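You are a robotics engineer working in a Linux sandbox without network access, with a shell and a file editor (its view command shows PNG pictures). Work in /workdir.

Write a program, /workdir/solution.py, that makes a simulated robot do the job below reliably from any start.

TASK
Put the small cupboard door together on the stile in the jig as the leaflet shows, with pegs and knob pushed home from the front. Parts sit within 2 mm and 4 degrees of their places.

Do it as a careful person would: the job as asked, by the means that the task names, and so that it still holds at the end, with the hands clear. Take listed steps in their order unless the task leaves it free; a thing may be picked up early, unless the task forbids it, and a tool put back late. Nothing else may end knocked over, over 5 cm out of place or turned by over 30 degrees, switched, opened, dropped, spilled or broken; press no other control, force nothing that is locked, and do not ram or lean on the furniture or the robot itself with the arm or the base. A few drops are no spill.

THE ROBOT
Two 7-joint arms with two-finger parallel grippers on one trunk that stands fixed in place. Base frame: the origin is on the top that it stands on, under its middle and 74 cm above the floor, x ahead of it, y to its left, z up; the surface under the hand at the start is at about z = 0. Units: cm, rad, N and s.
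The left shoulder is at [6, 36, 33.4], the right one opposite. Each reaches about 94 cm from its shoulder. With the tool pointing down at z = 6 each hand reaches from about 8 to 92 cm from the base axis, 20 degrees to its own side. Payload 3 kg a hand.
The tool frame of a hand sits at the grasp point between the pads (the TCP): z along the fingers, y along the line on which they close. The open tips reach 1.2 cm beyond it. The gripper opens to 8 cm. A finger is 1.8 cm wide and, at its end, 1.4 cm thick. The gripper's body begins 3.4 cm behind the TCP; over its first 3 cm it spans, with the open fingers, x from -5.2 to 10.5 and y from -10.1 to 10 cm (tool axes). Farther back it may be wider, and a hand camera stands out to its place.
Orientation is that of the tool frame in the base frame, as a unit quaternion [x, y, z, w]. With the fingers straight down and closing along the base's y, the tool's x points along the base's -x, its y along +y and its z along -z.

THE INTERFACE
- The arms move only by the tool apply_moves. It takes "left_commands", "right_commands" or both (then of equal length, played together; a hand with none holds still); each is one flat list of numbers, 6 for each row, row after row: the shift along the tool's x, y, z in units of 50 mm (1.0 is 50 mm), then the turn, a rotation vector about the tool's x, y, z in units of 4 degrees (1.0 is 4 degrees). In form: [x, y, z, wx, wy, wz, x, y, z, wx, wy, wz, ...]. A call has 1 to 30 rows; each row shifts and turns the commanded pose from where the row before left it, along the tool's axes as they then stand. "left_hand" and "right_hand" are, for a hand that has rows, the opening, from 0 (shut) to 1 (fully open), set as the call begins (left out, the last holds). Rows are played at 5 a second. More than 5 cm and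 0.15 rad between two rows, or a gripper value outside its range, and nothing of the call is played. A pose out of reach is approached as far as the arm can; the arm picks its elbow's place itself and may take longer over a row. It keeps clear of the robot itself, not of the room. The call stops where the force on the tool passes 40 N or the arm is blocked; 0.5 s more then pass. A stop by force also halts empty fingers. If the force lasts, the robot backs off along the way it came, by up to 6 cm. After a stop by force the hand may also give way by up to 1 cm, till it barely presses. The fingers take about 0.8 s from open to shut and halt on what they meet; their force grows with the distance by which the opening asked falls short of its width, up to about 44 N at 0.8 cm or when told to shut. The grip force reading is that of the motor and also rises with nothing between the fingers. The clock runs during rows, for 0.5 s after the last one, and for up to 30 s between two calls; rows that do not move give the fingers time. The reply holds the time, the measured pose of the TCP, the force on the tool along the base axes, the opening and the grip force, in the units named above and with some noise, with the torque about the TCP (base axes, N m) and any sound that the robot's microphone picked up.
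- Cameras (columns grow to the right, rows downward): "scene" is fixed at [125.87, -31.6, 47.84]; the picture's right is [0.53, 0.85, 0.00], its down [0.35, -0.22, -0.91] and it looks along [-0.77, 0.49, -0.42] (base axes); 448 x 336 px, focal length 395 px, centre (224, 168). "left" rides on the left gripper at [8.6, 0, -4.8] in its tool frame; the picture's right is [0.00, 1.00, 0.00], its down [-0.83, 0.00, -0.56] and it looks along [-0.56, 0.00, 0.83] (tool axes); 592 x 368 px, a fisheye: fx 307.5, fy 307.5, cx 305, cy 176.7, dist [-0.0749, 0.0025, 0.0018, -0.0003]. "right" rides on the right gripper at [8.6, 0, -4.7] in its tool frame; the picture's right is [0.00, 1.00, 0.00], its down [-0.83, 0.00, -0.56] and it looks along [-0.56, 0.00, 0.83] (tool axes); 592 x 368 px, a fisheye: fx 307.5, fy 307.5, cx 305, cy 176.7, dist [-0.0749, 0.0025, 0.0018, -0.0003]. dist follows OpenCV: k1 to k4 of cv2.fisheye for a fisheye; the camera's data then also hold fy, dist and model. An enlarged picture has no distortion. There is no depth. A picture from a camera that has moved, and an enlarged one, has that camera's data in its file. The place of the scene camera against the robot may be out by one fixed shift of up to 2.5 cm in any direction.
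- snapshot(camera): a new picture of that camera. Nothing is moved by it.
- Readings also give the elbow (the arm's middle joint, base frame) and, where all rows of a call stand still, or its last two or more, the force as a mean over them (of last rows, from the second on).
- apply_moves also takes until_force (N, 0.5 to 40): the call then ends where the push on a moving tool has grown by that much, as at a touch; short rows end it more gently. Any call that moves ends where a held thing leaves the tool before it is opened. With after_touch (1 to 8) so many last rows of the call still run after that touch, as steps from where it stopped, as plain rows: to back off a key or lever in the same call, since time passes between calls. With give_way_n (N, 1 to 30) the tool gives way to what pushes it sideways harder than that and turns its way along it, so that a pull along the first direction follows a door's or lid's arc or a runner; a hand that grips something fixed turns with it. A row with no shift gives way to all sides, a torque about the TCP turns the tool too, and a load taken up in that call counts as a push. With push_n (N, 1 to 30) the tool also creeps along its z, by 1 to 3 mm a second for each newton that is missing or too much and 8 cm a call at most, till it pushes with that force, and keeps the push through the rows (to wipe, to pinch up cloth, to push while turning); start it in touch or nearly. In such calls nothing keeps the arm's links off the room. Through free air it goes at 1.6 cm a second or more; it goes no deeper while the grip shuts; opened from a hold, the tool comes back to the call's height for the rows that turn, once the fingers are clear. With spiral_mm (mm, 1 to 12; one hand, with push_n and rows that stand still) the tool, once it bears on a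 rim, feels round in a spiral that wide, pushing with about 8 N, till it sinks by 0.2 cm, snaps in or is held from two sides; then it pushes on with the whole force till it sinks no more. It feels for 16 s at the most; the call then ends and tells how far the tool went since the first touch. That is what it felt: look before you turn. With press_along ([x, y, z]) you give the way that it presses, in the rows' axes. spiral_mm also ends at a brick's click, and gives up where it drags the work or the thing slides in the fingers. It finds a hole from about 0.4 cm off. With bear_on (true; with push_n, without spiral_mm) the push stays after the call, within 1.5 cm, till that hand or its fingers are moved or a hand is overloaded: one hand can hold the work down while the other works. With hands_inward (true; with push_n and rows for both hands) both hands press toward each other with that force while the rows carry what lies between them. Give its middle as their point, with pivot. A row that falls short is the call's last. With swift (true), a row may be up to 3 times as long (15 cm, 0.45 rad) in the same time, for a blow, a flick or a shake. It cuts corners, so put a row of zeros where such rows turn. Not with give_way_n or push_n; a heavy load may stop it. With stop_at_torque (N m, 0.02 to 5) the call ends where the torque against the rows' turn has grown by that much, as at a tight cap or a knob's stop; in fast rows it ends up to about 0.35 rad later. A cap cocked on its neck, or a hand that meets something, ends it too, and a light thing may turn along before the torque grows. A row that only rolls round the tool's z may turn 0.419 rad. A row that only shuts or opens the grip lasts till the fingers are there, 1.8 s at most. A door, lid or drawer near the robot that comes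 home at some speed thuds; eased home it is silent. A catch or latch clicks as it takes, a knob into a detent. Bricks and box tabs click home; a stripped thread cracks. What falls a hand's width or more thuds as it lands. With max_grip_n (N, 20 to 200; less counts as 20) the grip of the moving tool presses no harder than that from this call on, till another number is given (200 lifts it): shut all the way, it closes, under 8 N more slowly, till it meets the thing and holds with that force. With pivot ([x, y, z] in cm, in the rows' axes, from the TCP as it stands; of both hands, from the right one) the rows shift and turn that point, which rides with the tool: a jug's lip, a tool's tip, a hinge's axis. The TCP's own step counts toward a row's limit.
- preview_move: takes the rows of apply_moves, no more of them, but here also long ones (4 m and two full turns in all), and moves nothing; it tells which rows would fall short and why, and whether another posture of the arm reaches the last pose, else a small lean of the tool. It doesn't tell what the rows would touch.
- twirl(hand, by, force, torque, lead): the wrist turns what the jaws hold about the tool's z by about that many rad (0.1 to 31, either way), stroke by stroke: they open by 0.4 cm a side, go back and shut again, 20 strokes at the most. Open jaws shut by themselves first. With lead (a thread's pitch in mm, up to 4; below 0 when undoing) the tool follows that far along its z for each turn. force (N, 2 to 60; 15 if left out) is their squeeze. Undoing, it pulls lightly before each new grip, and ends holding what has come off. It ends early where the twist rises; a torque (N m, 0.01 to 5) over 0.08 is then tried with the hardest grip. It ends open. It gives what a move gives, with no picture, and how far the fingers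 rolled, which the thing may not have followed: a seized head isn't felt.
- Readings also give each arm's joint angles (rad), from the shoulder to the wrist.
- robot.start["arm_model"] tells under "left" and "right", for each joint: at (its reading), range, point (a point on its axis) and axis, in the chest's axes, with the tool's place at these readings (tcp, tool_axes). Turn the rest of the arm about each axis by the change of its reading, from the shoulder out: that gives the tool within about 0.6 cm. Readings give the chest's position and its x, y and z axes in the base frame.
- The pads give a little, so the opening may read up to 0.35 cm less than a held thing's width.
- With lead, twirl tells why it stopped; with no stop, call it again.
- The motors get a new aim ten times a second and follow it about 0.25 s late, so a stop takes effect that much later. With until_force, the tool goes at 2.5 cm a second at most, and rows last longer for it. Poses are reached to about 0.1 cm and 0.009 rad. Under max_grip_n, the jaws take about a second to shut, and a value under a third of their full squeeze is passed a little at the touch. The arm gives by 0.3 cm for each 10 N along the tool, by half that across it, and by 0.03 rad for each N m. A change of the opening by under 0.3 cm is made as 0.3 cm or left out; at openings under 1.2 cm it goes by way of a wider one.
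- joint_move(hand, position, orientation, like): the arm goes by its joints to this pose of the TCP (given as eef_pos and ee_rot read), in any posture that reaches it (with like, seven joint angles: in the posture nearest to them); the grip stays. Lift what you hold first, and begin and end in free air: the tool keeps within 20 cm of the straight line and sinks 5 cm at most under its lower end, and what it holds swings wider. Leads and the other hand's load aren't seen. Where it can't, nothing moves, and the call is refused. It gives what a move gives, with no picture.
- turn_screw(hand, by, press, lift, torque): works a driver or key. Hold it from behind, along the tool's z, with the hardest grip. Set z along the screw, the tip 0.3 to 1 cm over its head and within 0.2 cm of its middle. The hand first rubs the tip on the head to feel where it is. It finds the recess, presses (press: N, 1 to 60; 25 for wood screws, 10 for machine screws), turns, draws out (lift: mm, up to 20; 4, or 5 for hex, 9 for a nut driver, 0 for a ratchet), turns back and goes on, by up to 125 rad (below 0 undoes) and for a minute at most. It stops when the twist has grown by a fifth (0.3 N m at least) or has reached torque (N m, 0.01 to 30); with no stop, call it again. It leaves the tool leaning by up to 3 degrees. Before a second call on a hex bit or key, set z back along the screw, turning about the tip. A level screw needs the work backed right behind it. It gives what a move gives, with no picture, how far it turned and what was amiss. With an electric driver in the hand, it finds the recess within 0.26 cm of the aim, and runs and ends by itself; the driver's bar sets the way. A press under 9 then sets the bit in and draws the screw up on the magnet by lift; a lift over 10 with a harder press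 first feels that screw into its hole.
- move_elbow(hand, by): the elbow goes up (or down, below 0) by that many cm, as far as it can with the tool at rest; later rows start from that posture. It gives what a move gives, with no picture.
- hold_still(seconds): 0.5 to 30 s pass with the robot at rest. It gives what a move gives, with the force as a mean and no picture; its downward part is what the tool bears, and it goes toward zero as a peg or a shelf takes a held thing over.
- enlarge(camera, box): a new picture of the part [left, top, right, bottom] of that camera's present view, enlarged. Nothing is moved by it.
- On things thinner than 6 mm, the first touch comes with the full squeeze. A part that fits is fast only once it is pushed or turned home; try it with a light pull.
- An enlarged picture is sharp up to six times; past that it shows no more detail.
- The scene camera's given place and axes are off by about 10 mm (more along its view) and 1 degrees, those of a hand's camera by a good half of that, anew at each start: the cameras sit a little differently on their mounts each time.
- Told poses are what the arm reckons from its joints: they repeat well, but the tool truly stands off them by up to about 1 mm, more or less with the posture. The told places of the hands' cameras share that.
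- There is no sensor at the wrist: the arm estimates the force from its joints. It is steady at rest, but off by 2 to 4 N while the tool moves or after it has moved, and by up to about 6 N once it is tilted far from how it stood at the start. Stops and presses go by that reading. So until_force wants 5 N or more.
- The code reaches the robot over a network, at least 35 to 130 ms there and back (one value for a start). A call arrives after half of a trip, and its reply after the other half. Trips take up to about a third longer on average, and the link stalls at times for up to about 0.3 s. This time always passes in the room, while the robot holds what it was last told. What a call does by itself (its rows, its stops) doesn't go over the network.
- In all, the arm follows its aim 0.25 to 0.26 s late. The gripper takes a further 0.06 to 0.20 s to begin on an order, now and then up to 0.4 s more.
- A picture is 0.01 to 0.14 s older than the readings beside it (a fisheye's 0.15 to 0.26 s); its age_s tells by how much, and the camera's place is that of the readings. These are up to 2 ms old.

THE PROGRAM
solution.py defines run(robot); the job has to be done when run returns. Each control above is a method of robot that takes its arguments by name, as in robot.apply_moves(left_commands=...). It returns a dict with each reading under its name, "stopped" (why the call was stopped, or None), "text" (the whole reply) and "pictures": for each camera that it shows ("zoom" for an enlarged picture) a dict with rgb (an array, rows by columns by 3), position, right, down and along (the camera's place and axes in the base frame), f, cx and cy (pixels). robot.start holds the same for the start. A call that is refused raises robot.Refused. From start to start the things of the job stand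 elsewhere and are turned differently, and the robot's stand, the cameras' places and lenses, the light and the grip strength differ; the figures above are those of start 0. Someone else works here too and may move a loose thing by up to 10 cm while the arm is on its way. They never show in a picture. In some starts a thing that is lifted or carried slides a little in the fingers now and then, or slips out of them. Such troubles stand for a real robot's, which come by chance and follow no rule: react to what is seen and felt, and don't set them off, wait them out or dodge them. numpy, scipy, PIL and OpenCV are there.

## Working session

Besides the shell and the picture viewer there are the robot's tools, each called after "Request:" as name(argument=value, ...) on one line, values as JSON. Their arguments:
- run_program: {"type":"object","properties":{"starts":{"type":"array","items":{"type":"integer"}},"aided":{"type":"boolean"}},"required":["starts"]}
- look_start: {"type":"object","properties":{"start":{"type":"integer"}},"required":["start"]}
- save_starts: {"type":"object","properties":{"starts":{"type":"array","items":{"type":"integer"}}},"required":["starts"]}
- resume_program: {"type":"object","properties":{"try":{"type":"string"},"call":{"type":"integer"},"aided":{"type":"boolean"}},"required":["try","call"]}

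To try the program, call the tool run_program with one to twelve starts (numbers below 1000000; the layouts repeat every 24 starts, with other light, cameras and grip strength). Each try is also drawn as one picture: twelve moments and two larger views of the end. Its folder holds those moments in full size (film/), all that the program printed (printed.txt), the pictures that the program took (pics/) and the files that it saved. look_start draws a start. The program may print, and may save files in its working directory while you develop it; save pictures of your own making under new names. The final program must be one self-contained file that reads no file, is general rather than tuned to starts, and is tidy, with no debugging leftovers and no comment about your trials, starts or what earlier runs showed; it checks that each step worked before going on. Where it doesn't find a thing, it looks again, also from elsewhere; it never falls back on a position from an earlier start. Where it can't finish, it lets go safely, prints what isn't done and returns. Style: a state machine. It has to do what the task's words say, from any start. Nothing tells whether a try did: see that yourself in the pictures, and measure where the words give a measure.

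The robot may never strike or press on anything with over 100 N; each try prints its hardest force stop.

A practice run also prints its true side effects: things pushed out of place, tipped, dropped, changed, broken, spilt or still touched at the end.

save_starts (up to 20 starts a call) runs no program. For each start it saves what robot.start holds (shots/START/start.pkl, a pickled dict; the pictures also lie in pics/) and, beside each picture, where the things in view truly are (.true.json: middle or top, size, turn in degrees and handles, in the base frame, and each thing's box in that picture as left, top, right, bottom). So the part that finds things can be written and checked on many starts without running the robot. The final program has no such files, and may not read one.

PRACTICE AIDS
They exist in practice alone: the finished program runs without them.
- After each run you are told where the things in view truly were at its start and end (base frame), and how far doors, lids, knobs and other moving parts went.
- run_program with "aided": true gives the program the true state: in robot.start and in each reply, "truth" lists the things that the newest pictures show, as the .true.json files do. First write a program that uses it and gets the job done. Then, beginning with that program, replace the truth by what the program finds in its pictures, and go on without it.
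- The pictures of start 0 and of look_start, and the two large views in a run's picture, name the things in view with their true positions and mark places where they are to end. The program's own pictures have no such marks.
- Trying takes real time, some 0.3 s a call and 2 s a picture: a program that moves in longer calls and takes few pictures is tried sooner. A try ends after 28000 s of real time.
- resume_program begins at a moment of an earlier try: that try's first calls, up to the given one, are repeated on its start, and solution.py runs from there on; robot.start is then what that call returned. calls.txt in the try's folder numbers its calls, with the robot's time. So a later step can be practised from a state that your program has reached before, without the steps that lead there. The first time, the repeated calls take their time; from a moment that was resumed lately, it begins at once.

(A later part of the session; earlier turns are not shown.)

```bash
cd /workdir; cmp solution.py dev/solution_059.py && echo same; wc -l solution.py; cat dev/t102.py; sed -n 1,400p src/g_grips.py
```

```text
same
2954 solution.py
exec(open('/workdir/dev/cases.py').read())
def far_case(xy=(83.8,-4.9),yaw=-178):
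    job=load_ck('/workdir/runs/048_start1056/ck/0160.pkl'); b=job.bench
    part=[r for r in b.loose('rail') if r.middle[0]>78 and r.middle[2]<4]
    if not part:
        job=load_ck('/workdir/runs/048_start1056/ck/0079.pkl'); b=job.bench
        part=[r for r in b.loose('rail') if r.middle[0]>78 and r.middle[2]<4]
    part=part[0]
    for r in b.loose('rail'):
        if r is not part: b.bodies.remove(r)
    part.pose=shift(*xy,2.4)@turn(Z,(yaw-150)*DEG)@pose(levelled(part.pose)[:3,:3])
    return job,part
if __name__=='__main__':
    job,part=far_case(); rig,b=job.rig,job.bench
    print(part.pose,untwist(part.place),[a.chain.points[0] for a in rig.arms])
    h=holds_for(rig,part,FAIR); print(len(h),collections.Counter((x.width,x.sure) for x in h))
    picks=part.pose@np.array([x.tool for x in h])
    for arm in rig.arms:
        q,c=rig.reachable(arm,picks,Boxes(),rig.all_but(part),0.0,6); q2,c2=postures_along(rig,arm,picks,[-BACK*picks[:,:3,2],LIFT*Z],rig.all_but(part))
        print(arm.name,np.isfinite(c).sum(),np.isfinite(c2).sum(), q[np.isfinite(c)][:,3].round(2)[:20])
    t=time.time(); print('lay',job.plan_to_lay(part),time.time()-t); s=Slides(rig,b.board,part).best(); print(s and (s.cost,s.gap,s.arm.name))


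# ----------------------------------------------------------------------------
# Ways to hold each kind of part, and the choice among them
# ----------------------------------------------------------------------------
TIP = 1.2      # how far the fingertips reach beyond the tool's origin
SURE, FAIR, ROUGH = range(3)


class Grips:
    """Tool poses in a part's frame that close on one width, each with a cost.

    Only sure grips serve to put a part in. Fair ones, being shallow or skewed, serve to lay it elsewhere
    or to hand it over, and rough ones to get a fallen pin out into the open.
    """

    def __init__(self, shape, width, rows, grade=SURE):
        held = np.array([row[0] @ flip for row in rows for flip in (np.eye(4), turn(Z, math.pi))])
        costs = np.repeat([row[1] for row in rows], 2)
        keep = HAND.gaps(held, shape.boxes) > 0.25
        self.width, self.grade, self.tools, self.costs = width, grade, held[keep], costs[keep]


def pinch(closing, angle, at):
    """The tool at a point, closing along one axis and turned about it from pointing down."""
    return shift(*at) @ turn(closing, angle) @ frame(-Z, closing, (0, 0, 0))


def squared(place):
    """A part's place in the hand once the fingers have turned its nearest faces flat to them."""
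    normal = place[:3, np.abs(place[1, :3]).argmax()]
    return turn(np.cross(normal, Y) * np.sign(normal[1]), 1.0) @ place


def rail_grips():
    wide, flat, skewed, tenon = [], [], [], []
    for angle in np.arange(0, 360, 15) * DEG:
        side = np.sign(round(math.sin(angle), 3))
        for z, back in itertools.product((-3.8, -2, 0, 2, 3.8), (0, 0.45, 0.7) if side else (0,)):
            cost = 0.5 * back + 0.03 * z * z
            wide.append((pinch(X, angle, (0, -side * back, z)), cost))
            flat.append((pinch(Y, angle, (side * 1.4 * back, 0, z)), cost))
    for side, roll in itertools.product((-1, 1), np.array([-24, -16, -11, -6, 0, 6, 11, 16, 24]) * DEG):
        for rows, closing, up, top, half, spots, bites in (
                (skewed, X, Y, 1.0, 1.6, (-3.8, -2, 0, 2, 3.8), (0.5, 0.75, 1.1)),
                (skewed, Y, X, 1.6, 1.0, (-3.8, -2, 0, 2, 3.8), (0.6, 1.1)),
                (tenon, X, Y, 0.4, 1.0, (-6.0, 6.0), (0.5, 0.75))):
            for z, bite in itertools.product(spots, bites):
                height = top - bite + TIP * math.cos(roll) - half * math.sin(abs(roll))
                taken = turn(Z, roll) @ frame(-side * up, closing, (0, 0, 0))
                rows.append((moved(taken, side * height * up + z * Z), 0.03 * z * z + 4 * abs(roll) + 2 / bite, 2 * half))
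    return [Grips(RAIL, 3.2, wide), Grips(RAIL, 2.0, flat)] + [
        Grips(RAIL, width, [row[:2] for row in skewed + tenon if row[2] == width], FAIR) for width in (2.0, 3.2)]


def overhand(closing, up, spots, tilts, beyond):
    """Grips on either face across up, whose foremost corner reaches so far beyond the part's middle."""
    rows = []
    for side, spot, tilt in grid((-1, 1), spots, np.array(tilts) * DEG):
        height = TIP * math.cos(tilt) + 0.9 * abs(math.sin(tilt)) - beyond
        taken = turn(closing, tilt) @ frame(-side * up, closing, (0, 0, 0))
        rows.append((moved(taken, side * height * up + spot * np.cross(closing, up)), 2 + abs(tilt) + 0.2 * abs(spot)))
    return rows


def panel_grips():
    def rows(turns, spots, heights, angles, skews):
        return [(turn(Y, a * DEG) @ shift(x, 0, z) @ turn(X, skew * DEG) @ pinch(Y, angle * DEG, (0, 0, 0)),
                 abs(angle) * DEG + 3 * abs(skew) * DEG + 0.4 * abs(x) + z - heights[0])
                for a, x, z, angle, skew in grid(turns, spots, heights, angles, skews)]

    anyhow = range(-60, 61, 20), (-32, -16, 0, 16, 32)
    faces = rows((0, 180), (-3, -1, 1, 3), (3.6, 4.6), *anyhow) + rows((90, 270), (-4, -2, 0, 2, 4), (2.5, 3.5), *anyhow)
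    edges = overhand(X, Y, (-3.5, -2, 2, 3.5), range(-45, 46, 15), 0.4)
    return [Grips(PANEL, 1.3, rows((0, 180), (-1, 0, 1), (3, 3.6), range(-30, 31, 10), [0])),
            Grips(PANEL, 0.95, faces, FAIR), Grips(PANEL, 7.9, [(tool, cost + 2) for tool, cost in edges], FAIR)]


def stile_grips():
    spots, tilts = (-12, -9, -6, 6, 9, 12), range(-60, 61, 20)
    return [Grips(KNOB_STILE, 2.0, [(pinch(Y, math.pi + a, (x, 0, -0.4)), abs(a) + 0.2 * abs(x))
                                    for x, a in grid((-3, 0, 3), np.arange(-30, 31, 15) * DEG)]),
            Grips(KNOB_STILE, 2.0, overhand(Y, Z, spots, tilts, 0.6), FAIR),
            Grips(KNOB_STILE, 3.2, overhand(Z, Y, spots, tilts, 0.65), FAIR)]


def edgewise(tilt):
    """The tool leaning toward +y, with the fingers' foremost edge along x through the origin."""
    return pinch(X, tilt, (0, -0.9 * math.cos(tilt) - TIP * math.sin(tilt), TIP * math.cos(tilt) - 0.9 * math.sin(tilt)))


def pin_grips(shape, width, middle, slope):
    """In a sure grip the fingers' foremost edge stays behind the shoulder, a little beyond the axis.

    The slope is that of the pin's axis where it lies on a flat top.
    """
    behind = [(turn(Y, roll) @ shift(0, middle, -max(0.15, 0.45 - 1.4 * tilt)) @ edgewise(tilt), 0.0)
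              for roll, tilt in grid(range(0, 360, 15), (0, 10, 20, 30, 35, 40, 50, 60)) * DEG]
    head = shape.edges[:, 0, 1].min()
    across = [(pinch(X, 0, (0, head + 0.7 + y, TIP - 0.22)), 1 + abs(y)) for y in (-0.75, 0, 0.7)]
    endwise = [(shift(y=SHANK) @ turn(X, droop) @ pinch(Y, 0, (x, (head - SHANK) / 2, TIP - 0.33 + 0.8 * droop)), 2 + abs(x))
               for x, droop in grid((-0.5, 0, 0.5), (0, 0.23))]

    def skewed(closing, up, at, skews, beyond):
        rows = overhand(closing, up, (-0.5, 0, 0.5), (-50, -30, 0, 30, 50), beyond)
        return [(at @ turn(up, skew * DEG) @ tool, cost + (up is Z) * abs(skew) / 20)
                for skew in skews for tool, cost in rows[len(rows) // 2:]]

    lying = skewed(X, Z, shift(y=head + 0.7) @ turn(X, slope), range(-45, 46, 15), 0.45)
    standing = skewed(X, Y, shift(y=head + 0.7), range(0, 180, 15), 0.45)
    lengthwise = skewed(Y, Z, shift(y=(head + SHANK) / 2) @ turn(X, slope), range(-30, 31, 15), 0.45)
    return [Grips(shape, width, behind), Grips(shape, width, across, FAIR), Grips(shape, SHANK - head, endwise, FAIR),
            Grips(shape, width, lying + standing, ROUGH), Grips(shape, SHANK - head, lengthwise, ROUGH)]


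class Part(Body):
    """A loose part of the door."""

    KINDS = {"stile": (KNOB_STILE, stile_grips()), "panel": (PANEL, panel_grips()), "rail": (RAIL, rail_grips()),
             "knob": (KNOB, pin_grips(KNOB, 2.2, -0.5, 0.23)), "peg": (PEG, pin_grips(PEG, 1.3, 0.0, 0.0))}

    def __init__(self, kind, place, base=None):
        shape, self.grips = self.KINDS[kind]
        super().__init__(kind, shape, place, base)
        self.slot, self.rest = None, place     # its slot in the door, and where on the board it was last at rest
        self.grooves = np.zeros(2)            # evidence of a groove on a rail's -x and +x side
        self.moves = 0                        # how often it has been laid elsewhere
        self.failures = []                    # the arms and tool poses with which it could not be taken where it lies

    @property
    def is_pin(self):
        return self.kind in ("peg", "knob")

    def mistrust(self, arm, tools):
        """A cost for grips that are like those that failed; after two such failures they are ruled out."""
        failed = [tool for used, tool in self.failures if used is arm]
        alike = sum(norm(tools[:, :3, :3] - tool[:3, :3], axis=(1, 2)) < 0.3 for tool in failed)
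        return np.where(alike < 2, 0.4 * len(failed) + 1.5 * alike, np.inf)


BACK = 7.0     # how far behind a grip the hand starts and ends
LIFT = 6.0     # how far a part is lifted
Hold = collections.namedtuple("Hold", "cost width gap tool sure")
Plan = collections.namedtuple("Plan", "cost arm hold target q_pick q_place")


def room_along(shell, tools, obstacles, *paths):
    """The least clearance of the shell at the poses and on straight paths from them."""
    room = shell.gaps(tools, obstacles)
    for path, share in itertools.product(paths, (0.2, 0.5, 1.0)):
        live = room > -0.4
        poses = tools[live].copy()
        poses[:, :3, 3] += share * np.broadcast_to(path, (len(tools), 3))[live]
        room[live] = np.minimum(room[live], shell.gaps(poses, obstacles))
    return room


def postures_along(rig, arm, tools, paths, obstacles):
    """For each tool pose, the posture at the end of its first path and how awkward it is (inf if out of reach)."""
    q, cost = rig.reachable(arm, tools, Boxes(), obstacles, 0.0, 6)
    cost += 0.05 * norm(q - arm.q, axis=1)
    for path in paths[::-1]:
        goals = tools.copy()
        goals[:, :3, 3] += path
        outer, ok = arm.chain.solve(goals, q, 12)
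        ok &= (arm.chain.room(outer) > 0.12) & (outer[:, 3] > 0.55)
        cost[~(ok & (rig.clearance(arm, outer, Boxes(), obstacles) > 0))] = np.inf
    return outer, cost


def straddling(width):
    """Tool poses, against the grip, by which the fingers get round a part that is nearly as wide as they open.

    One finger comes down beside the part and nudges it along, while the other swings down behind it.
    """
    tip = shift(0, -4, TIP)
    steps = ((-0.5, 0.22, -0.2), (0.2, 0.22, -0.2), (0.7, 0, 0)) if width > 7.5 else ((0, 0, 0),)
    return [shift(0, along, -back) @ tip @ turn(X, lean) @ inv(tip) for along, back, lean in steps]


def holds_for(rig, part, worst):
    """The ways, down to the worst grade, to take the part where it lies; none if another part lies on it."""
    holds, obstacles = [], rig.all_but(part)
    others = boxes_of([b for b in rig.bodies if isinstance(b, Part) and b is not part])
    if room_along(part.shape.boxes, moved(part.pose, 0.5 * Z)[None], others, LIFT * Z)[0] < -0.3:
        return holds
    for grips in part.grips:
        left = np.full(len(grips.costs), grips.grade <= worst)
        for spare, extra in ((2.2, 0), (1.4, 0.3), (0.8, 0.8)):
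            gap = min(8.0, grips.width + spare)
            picks = part.pose @ grips.tools[left]
            shell = sum(((HAND.grown(0.25) + fingers(gap)).at(m) for m in straddling(grips.width)[::2]), Boxes())
            room = room_along(shell, picks, obstacles, -BACK * picks[:, :3, 2], LIFT * Z)
            room[fingers(grips.width + spare).gaps(grips.tools[left], part.shape.boxes) < 0.15] = 0
            for k, free in zip(np.nonzero(left)[0], room):
                if free > 0.12:
                    cost = grips.costs[k] + extra + 1.5 * max(0.4 - free, 0)
                    holds.append(Hold(cost, grips.width, gap, grips.tools[k], grips.grade == SURE))
                    left[k] = False
    return holds


def choose(rig, part, targets, arrival, liking=None, worst=SURE):
    """The best plan that takes the part to one of the target poses, the last stretch being arrival; or None.

    liking gives a further cost from the tool poses and the targets.
    """
    obstacles, held = rig.all_but(part), part.base in rig.arms
    holds = [part.base.hold._replace(tool=inv(part.place))] if held else holds_for(rig, part, worst)
    if not holds or not len(targets):
        return None
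    h, t = grid(range(len(holds)), range(len(targets))).astype(int).T
    targets = np.asarray(targets)
    picks = (part.pose @ np.array([hold.tool for hold in holds]))[h]
    places = targets[t] @ np.array([hold.tool for hold in holds])[h]
    widths, costs = np.array([(hold.width, hold.cost) for hold in holds])[h].T
    costs += liking(places, targets[t]) if liking else 0
    for width in set(widths):
        live = (widths == width) & (places[:, 2, 2] < 0.3) & np.isfinite(costs)
        room = room_along(HAND.grown(0.25) + fingers(width + 0.9), places[live], obstacles,
                          -BACK * places[live, :3, 2], -arrival)
        costs[live] += np.where(room > 0.05, 1.5 * np.maximum(0.4 - room, 0), np.inf)
    order = [k for k in np.argsort(costs) if np.isfinite(costs[k]) and places[k, 2, 2] < 0.3]
    best = None
    for first in range(0, min(len(order), 600), 50):
        batch = order[first:first + 50]
        if best and costs[batch[0]] + 0.8 > best.cost:
            break
        for arm in [part.base] if held else rig.arms:
            q_pick, one = np.tile(arm.q, (len(batch), 1)), 0
            if not held:
                q_pick, one = postures_along(rig, arm, picks[batch], [-BACK * picks[batch, :3, 2], LIFT * Z], obstacles)
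                one += part.mistrust(arm, inv(part.pose) @ picks[batch])
            q_place, two = postures_along(rig, arm, places[batch], [-arrival, -BACK * places[batch, :3, 2]], obstacles)
            total = costs[batch] + one + two + 0.1 * norm(q_pick - q_place, axis=1)
            k = total.argmin()
            if total[k] < (best.cost if best else np.inf):
                best = Plan(total[k], arm, holds[h[batch[k]]], targets[t[batch[k]]], q_pick[k], q_place[k])
    return best


MEETING = (52, 0, 40)


def relay_room(part, given):
    """For each of the part's sure grips, how far it keeps from a hand that holds the part at the given pose."""
    grips, hand = part.grips[0], HAND + fingers(8.0) + fingers(4.0)
    hand = sum((hand.at(given @ shift(z=-share * BACK)) for share in (0, 0.5, 1)), Boxes())
    return room_along(HAND + fingers(grips.width + 2.2), grips.tools, hand, -BACK * grips.tools[:, :3, 2])


def choose_lift(rig, part):
    """A plan, with no target, to lift the part anyhow so that the other hand can take it over; or None."""
    def liking(tools, targets):
        room = np.array([relay_room(part, given).max() for given in inv(targets) @ tools])
        return np.where(room > 0.8, -0.5 * np.minimum(room, 3), np.inf)

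    plan = choose(rig, part, [moved(part.pose, LIFT * Z)], -Z, liking, FAIR)
    return plan and plan._replace(target=None)


def choose_relay(rig, giver):
    """A plan for the other hand to take the held part over in the air, with a sure grip; or None.

    Its target is where the part is held out, and q_place the posture that holds it there.
    """
    part, taker = giver.load, rig.other(giver)
    grips, given, obstacles = part.grips[0], inv(part.place), rig.all_but(part)
    room = relay_room(part, given)
    costs, plans = grips.costs - 0.7 * np.minimum(room, 3.5), []
    poses = shift(*MEETING) @ twist(np.pad(Rotation.random(1500, 2).as_rotvec(), ((0, 0), (3, 0))))
    for k in [k for k in np.argsort(costs) if room[k] > 0.8][:6]:
        gives, takes = poses @ given, poses @ grips.tools[k]
        ease = np.minimum(*(tools[:, :3, 2] @ unit([0.4, -np.sign(arm.chain.points[0, 1]), -0.6])
                            for arm, tools in ((giver, gives), (taker, takes))))
        best = np.argsort(-ease)[:40]
        q_give, one = postures_along(rig, giver, gives[best], [-BACK * gives[best, :3, 2]], obstacles)
        q_give, _ = giver.chain.solve(gives[best], q_give)
        q_take, two = postures_along(rig, taker, takes[best], [-BACK * takes[best, :3, 2]], obstacles)
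        for n in np.argsort(one + two)[:8]:
            if (np.isfinite(one[n] + two[n]) and rig.clearance(giver, q_give[n], rig.shell(giver), obstacles)[0] > 2
                    and rig.clearance(taker, q_take[n], HAND, giver.limbs(q_give[n]))[0] > 2):
                hold = Hold(0, grips.width, grips.width + 2.2, grips.tools[k], True)
                plans.append(Plan(costs[k] + one[n] + two[n], taker, hold, poses[best[n]], q_take[n], q_give[n]))
    return min(plans, key=lambda plan: plan.cost, default=None)


def walls_round(rig, part, floor=DECK):
    """All but the part that stands up from a floor."""
    obstacles = rig.all_but(part)
    return obstacles.only(obstacles.poses[:, 2, 3] + obstacles.halves[:, 2] > floor + 0.5)


def free_spots(rig, board, rail):
    """Poses of a rail lying flat on the board with room for a leaning hand, the roomiest and nearest first."""
    obstacles = walls_round(rig, rail)
    places = grid(np.arange(-33, 22, 1.5), np.arange(-14, 15, 2), np.arange(0, 180, 15) * DEG)
    spots = board.pose @ on_table(places) @ shift(z=DECK + 1) @ turn(X, 90 * DEG)
    spots = spots[(RAIL.boxes.gaps(spots, obstacles) > 1.2) & (norm(spots[:, :3, 3] - rail.middle, axis=1) > 3)]
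    ends = np.stack([carry(inv(board.pose), (spots @ shift(z=z))[:, :3, 3]) for z in (-3, 3)])
    spots = spots[(np.abs(ends[..., :2]) < [34, 15.5]).all(axis=(0, 2))]
    room = np.zeros(len(spots))
    for grip in (pinch(X, -60 * DEG, (0, 0.7, 0)), pinch(X, -120 * DEG, (0, 0.7, 0)) @ turn(Z, math.pi)):
        room += np.clip((HAND + fingers(5.4)).gaps(spots @ grip, obstacles), -0.2, 1.0)
    order = np.argsort(0.02 * norm(spots[:, :3, 3] - rail.middle, axis=1) - room)
    chosen = []
    for spot in spots[order[room[order] > 0.3]]:
        if len(chosen) < 8 and all(norm(spot[:3, 3] - c[:3, 3]) > 5 or abs(spot[:3, 2] @ c[:3, 2]) < 0.8 for c in chosen):
            chosen.append(spot)
    return chosen


def open_spots(board, pin):
    """Poses over the bare board, before the jig, from which a pin that is let go comes to lie on its side."""
    head = shift(y=-0.7 - pin.shape.edges[:, 0, 1].min())
    spots = [board.pose @ shift(x, -9, DECK + 1.6) @ turn(Z, heading) @ turn(X, pitch) @ turn(Y, roll) @ head
             for x in (-5, 5) for heading, pitch, roll in grid(range(0, 360, 90), (0, 30), range(0, 360, 45)) * DEG]
    return [spot for spot in spots if norm(spot[:3, 3] - pin.middle) > 3]


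def bare_spots(rig, board, part):
    """Poses in which a held part, as a hand from above may hold it, just touches the board where it is barest."""
    walls = walls_round(rig, part)
    points = carry(board.pose, grid(np.arange(-28, 29, 4), np.arange(-10, 11, 2), [DECK]))
    points = points[np.argsort(-walls.distances(points).min(axis=0))[:8]]
    poses = np.array([turn(Z, heading) @ turn(X, roll) @ pinch(Y, pitch, (0, 0, 0)) @ part.place for heading, pitch, roll
                      in grid(range(0, 360, 45), range(-75, 76, 15), range(-60, 61, 30)) * DEG])
    poses[:, :3, 3] = 0
    poses[:, 2, 3] = [-part.shape.boxes.at(m).bottom for m in poses]
    spots = np.vstack([shift(*point) @ poses for point in points])
    return spots[part.shape.boxes.gaps(spots, walls) > 1.2]
```

```bash
cd /workdir; cat src/g_slides.py; ls; ls -d */ | head -50
```

```text
# ----------------------------------------------------------------------------
# Sliding a part that lies where no hand can take it
# ----------------------------------------------------------------------------
Slide = collections.namedtuple("Slide", "cost gap tool way path arm q", defaults=(None, None))
STAND_OFF = 0.6                       # how far behind a pushed part the fingers come down
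STATIONS = np.arange(1, 23) * 1.5     # lengths along the path of a pushed part
MOVES = np.arange(-18, 19) * 1.25, np.arange(-12, 13) * 1.25, np.arange(-8, 9) * 12 * DEG     # of a dragged part


def pushed_paths(reach, size):
    """Paths, a bend and then a line, on which a part keeps flat against a narrow pusher: (paths, stations, 4, 4).

    The push goes along y, on a face that lies so far behind the middle; size is the distance of the part's corners.
    """
    lead = 0.65 * size ** 2 / reach
    sharpness, total, far = grid((1, 0.3), np.arange(-45, 46, 7.5) * DEG, STATIONS).T
    bend = sharpness * min(2.1 / size ** 2, 0.45 / lead)
    angle = np.minimum(bend * far, np.abs(total))
    line = far - angle / bend
    aside, ahead = (1 - np.cos(angle)) / bend + line * np.sin(angle), np.sin(angle) / bend + line * np.cos(angle)
    steps = on_table(np.column_stack([-np.sign(total) * aside, ahead, np.sign(total) * angle]))
    return (shift(y=lead) @ steps @ shift(y=-lead)).reshape(-1, len(STATIONS), 4, 4)


def pushers(edge):
    """Tool poses, with costs, in which the shut fingers reach a little below an edge and push it along y."""
    for heading, tilt, lean in grid(range(0, 360, 90), (0, 8, 16, -14), (0, -12, 12)) * DEG:
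        tool = turn(X, -tilt) @ turn(Y, lean) @ turn(Z, heading) @ frame(-Z, Y, (0, 0, 0))
        tips = carry(tool, grid(both(0.9), both(1.4), [TIP]))
        touch = tips[:, 0].mean(), tips[:, 1].max(), tips[:, 2].min() + 0.45
        yield moved(tool, edge - touch), 2 * (abs(tilt) + abs(lean)) + (tilt < 0)


def cheapest_ways(tolls):
    """With a toll for each cell of MOVES: the cost from the middle cell to each other one, and the cell before it."""
    cells = np.arange(len(tolls)).reshape([len(axis) for axis in MOVES])
    a, b = np.hstack([[np.delete(cells, end, axis).ravel() for end in (0, -1)] for axis in range(3)])
    steps = csr_matrix((tolls[a] + tolls[b], (a, b)), (len(tolls), len(tolls)))
    return dijkstra(steps, directed=False, indices=len(tolls) // 2, return_predecessors=True)


def floor_under(part):
    return DECK if part.boxes.bottom > DECK / 2 else 0.0


def lying(board, part):
    """The part's pose if it lay flat, where it is, on the board or the table."""
    place = levelled(part.place)
    return board.pose @ moved(place, (floor_under(part) - part.shape.boxes.at(place).bottom) * Z)


class Slides:
    """Ways to slide a part to where it can be taken, or off what it is propped on.

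    A slide's tool, the way in which it presses and its path are given in the frame of the part lying flat.
    """

    def __init__(self, rig, board, part):
        self.rig, self.board, self.part, self.obstacles = rig, board, part, rig.all_but(part)
        self.start, self.boxes = lying(board, part), part.shape.boxes
        self.halves = np.abs(part.shape.edges[:12, 0]).max(axis=0)
        self.up, self.lengthwise = np.round(self.start[2, :3]), np.eye(3)[self.halves.argmax()]
        self.across = np.cross(self.up, self.lengthwise)
        self.top, self.rise = self.start[2, 3] - self.boxes.at(self.start).bottom, part.middle[2] - self.start[2, 3]
        walls = walls_round(rig, part, floor_under(part))
        propping = (self.boxes.gap_table(self.start[None], walls)[0] < 0) & (self.rise > 0.4)
        self.props, self.walls = walls.only(propping), walls.only(~propping)

    def passing(self, poses):
        """How far the part keeps from the walls in each pose; -inf where it is blocked or would tip off an edge."""
        poses = np.vstack([self.start[None], poses])
        spots = carry(inv(self.board.pose), [(poses @ shift(*s * self.lengthwise))[:, :3, 3] for s in (-2.5, 2.5)])
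        ground = [35, 17] if floor_under(self.part) else [50, 34]
        borne = np.minimum(ground - np.abs(spots[..., :2]), 1.5).min(axis=(0, 2))
        gaps = self.boxes.gaps(poses, self.walls)
        return np.where((gaps > min(0, gaps[0] - 0.1)) & (borne > min(1.0, borne[0] - 0.1)), gaps, -np.inf)[1:]

    def worth(self, poses):
        """How much room each pose of the part leaves for hands from above; -inf where it brings nothing."""
        hand, room = HAND + fingers(2 * self.halves @ np.abs(self.across) + 2.2), 0
        for roll, side, spot in grid((0, -0.2, 0.2) if self.part.kind == "rail" else [0], (-1, 1), (-0.5, 0, 0.5)):
            at = (1.45 + 5 * abs(roll) - self.top) * self.up + spot * self.halves * self.lengthwise
            grip = turn(self.lengthwise, roll) @ frame(-self.up, side * self.across, at)
            room += (0.4 if roll else 1) * np.clip(hand.gaps(poses @ grip, self.walls + self.props), 0, 0.6)
        return np.where(self.boxes.gaps(poses, self.props) > 0.6 if self.props else room > 1.1, room, -np.inf)

    def first(self, tool, way):
        """Where the tool stands before it meets the part."""
        return self.start @ moved(tool, (self.rise * (way @ self.up) - STAND_OFF) * way)

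    def enters(self, shell, first, obstacles):
        return room_along(shell, first[None], obstacles, -BACK * first[:3, 2])[0] > 0.25

    def pushes(self):
        """Slides in which the shut fingers push the part from behind."""
        shell = HAND + fingers(0)
        for way in (self.lengthwise, -self.lengthwise, self.across, -self.across):
            behind, reach = frame(self.up, way, (0, 0, 0)), self.halves @ np.abs(way)
            paths = behind @ pushed_paths(reach, norm(self.halves * (1 - np.abs(self.up)))) @ inv(behind)
            steps = paths.reshape(-1, 4, 4)
            poses = self.start @ steps
            gaps = np.minimum.accumulate(self.passing(poses).reshape(len(paths), -1), axis=1).ravel()
            costs = (0.1 * np.tile(STATIONS, len(paths)) + 2 * norm(rotvec(steps), axis=1)
                     + 4 * np.maximum(0.6 - gaps, 0) - self.worth(poses))
            for tool, cost in pushers(np.array([0, -reach, self.halves @ np.abs(self.up)])):
                tool, live = behind @ tool, np.isfinite(gaps)
                if self.enters(shell, self.first(tool, way), self.obstacles + self.part.boxes):
                    live[live] = shell.gaps(poses[live] @ tool, self.obstacles) > 0.25
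                    live = np.logical_and.accumulate(live.reshape(len(paths), -1), axis=1)
                    for row, path in zip(np.where(live, costs.reshape(live.shape) + cost, np.inf), paths):
                        yield Slide(row.min(), 0, tool, way, path[:row.argmin() + 1])

    def drags(self):
        """Slides in which the fingertips press on the part's top. Only spread fingers turn it as well."""
        moves, centre = grid(*MOVES), pose(self.board.pose[:3, :3], self.start[:3, 3])
        poses = centre @ on_table(moves) @ inv(centre) @ self.start
        tolls = (0.05 + 0.1 * np.abs(moves[:, 2]) + 0.3 * np.maximum(0.6 - self.passing(poses), 0)
                 + 0.5 * (self.boxes.gaps(poses, self.props) < 0))
        efforts, worth = cheapest_ways(tolls)[0], np.full(len(poses), -np.inf)
        near = np.argsort(efforts)[:min(1500, np.isfinite(efforts).sum())]
        worth[near[1:]] = self.worth(poses[near[1:]])
        for gap, headings in ((5, (-15, 0, 15, 165, 180, 195)), (0, range(0, 360, 30))):
            shell, cells = HAND + fingers(gap), near[(moves[near, 2] == 0) | (gap > 0)]
            for heading, tilt in grid(headings, (0, -20, 20)) * DEG:
                tool = (turn(self.up, heading) @ frame(-self.up, self.lengthwise, self.top * self.up)
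                        @ shift(z=-0.9 * abs(math.sin(tilt))) @ turn(Y, tilt) @ shift(z=-TIP))
                if self.enters(shell, self.first(tool, -self.up), self.obstacles):
                    barred = np.full(len(poses), np.inf)
                    barred[cells[shell.gaps(poses[cells] @ tool, self.obstacles) > 0.25]] = 0
                    efforts, before = cheapest_ways(tolls + barred)
                    path = [np.argmin(efforts - worth)]
                    while before[path[0]] >= 0:
                        path.insert(0, before[path[0]])
                    yield Slide(np.min(efforts - worth) + 4 * abs(tilt), gap, tool, -self.up, inv(self.start) @ poses[path])

    def within_reach(self, slides):
        """The best of the slides that an arm can make, or None."""
        plans = []
        for slide in sorted(slides, key=lambda slide: slide.cost)[:60]:
            if slide.cost + 0.8 >= min((plan.cost for plan in plans), default=np.inf):
                break
            first = self.first(slide.tool, slide.way)
            for arm in self.rig.arms:
                q, awkward = postures_along(self.rig, arm, first[None], [-BACK * first[:3, 2]], self.obstacles)
                along, ok = arm.chain.solve(self.start @ slide.path @ slide.tool, np.repeat(q, len(slide.path), axis=0), 20)
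                ok &= (arm.chain.room(along) > 0.12) & (self.rig.clearance(arm, along, Boxes(), self.obstacles) > 0)
                if np.isfinite(awkward[0]) and ok.all():
                    plans.append(slide._replace(cost=slide.cost + awkward[0], arm=arm, q=q[0]))
        return min(plans, key=lambda plan: plan.cost, default=None)

    def best(self):
        """A push, or else a drag; None if there is neither, or if the part stands up or lies high."""
        if self.top > 2 or self.rise > 4:
            return None
        return self.within_reach(self.pushes()) or self.within_reach(self.drags())
__pycache__
dev
pics
runs
shots
solution.py
src
src_018
src_019
src_022
src_030
src_032
src_033
src_037
src_042
src_044
src_048
src_056
src_058
start0
__pycache__/
dev/
pics/
runs/
shots/
src/
src_018/
src_019/
src_022/
src_030/
src_032/
src_033/
src_037/
src_042/
src_044/
src_048/
src_056/
src_058/
start0/
```

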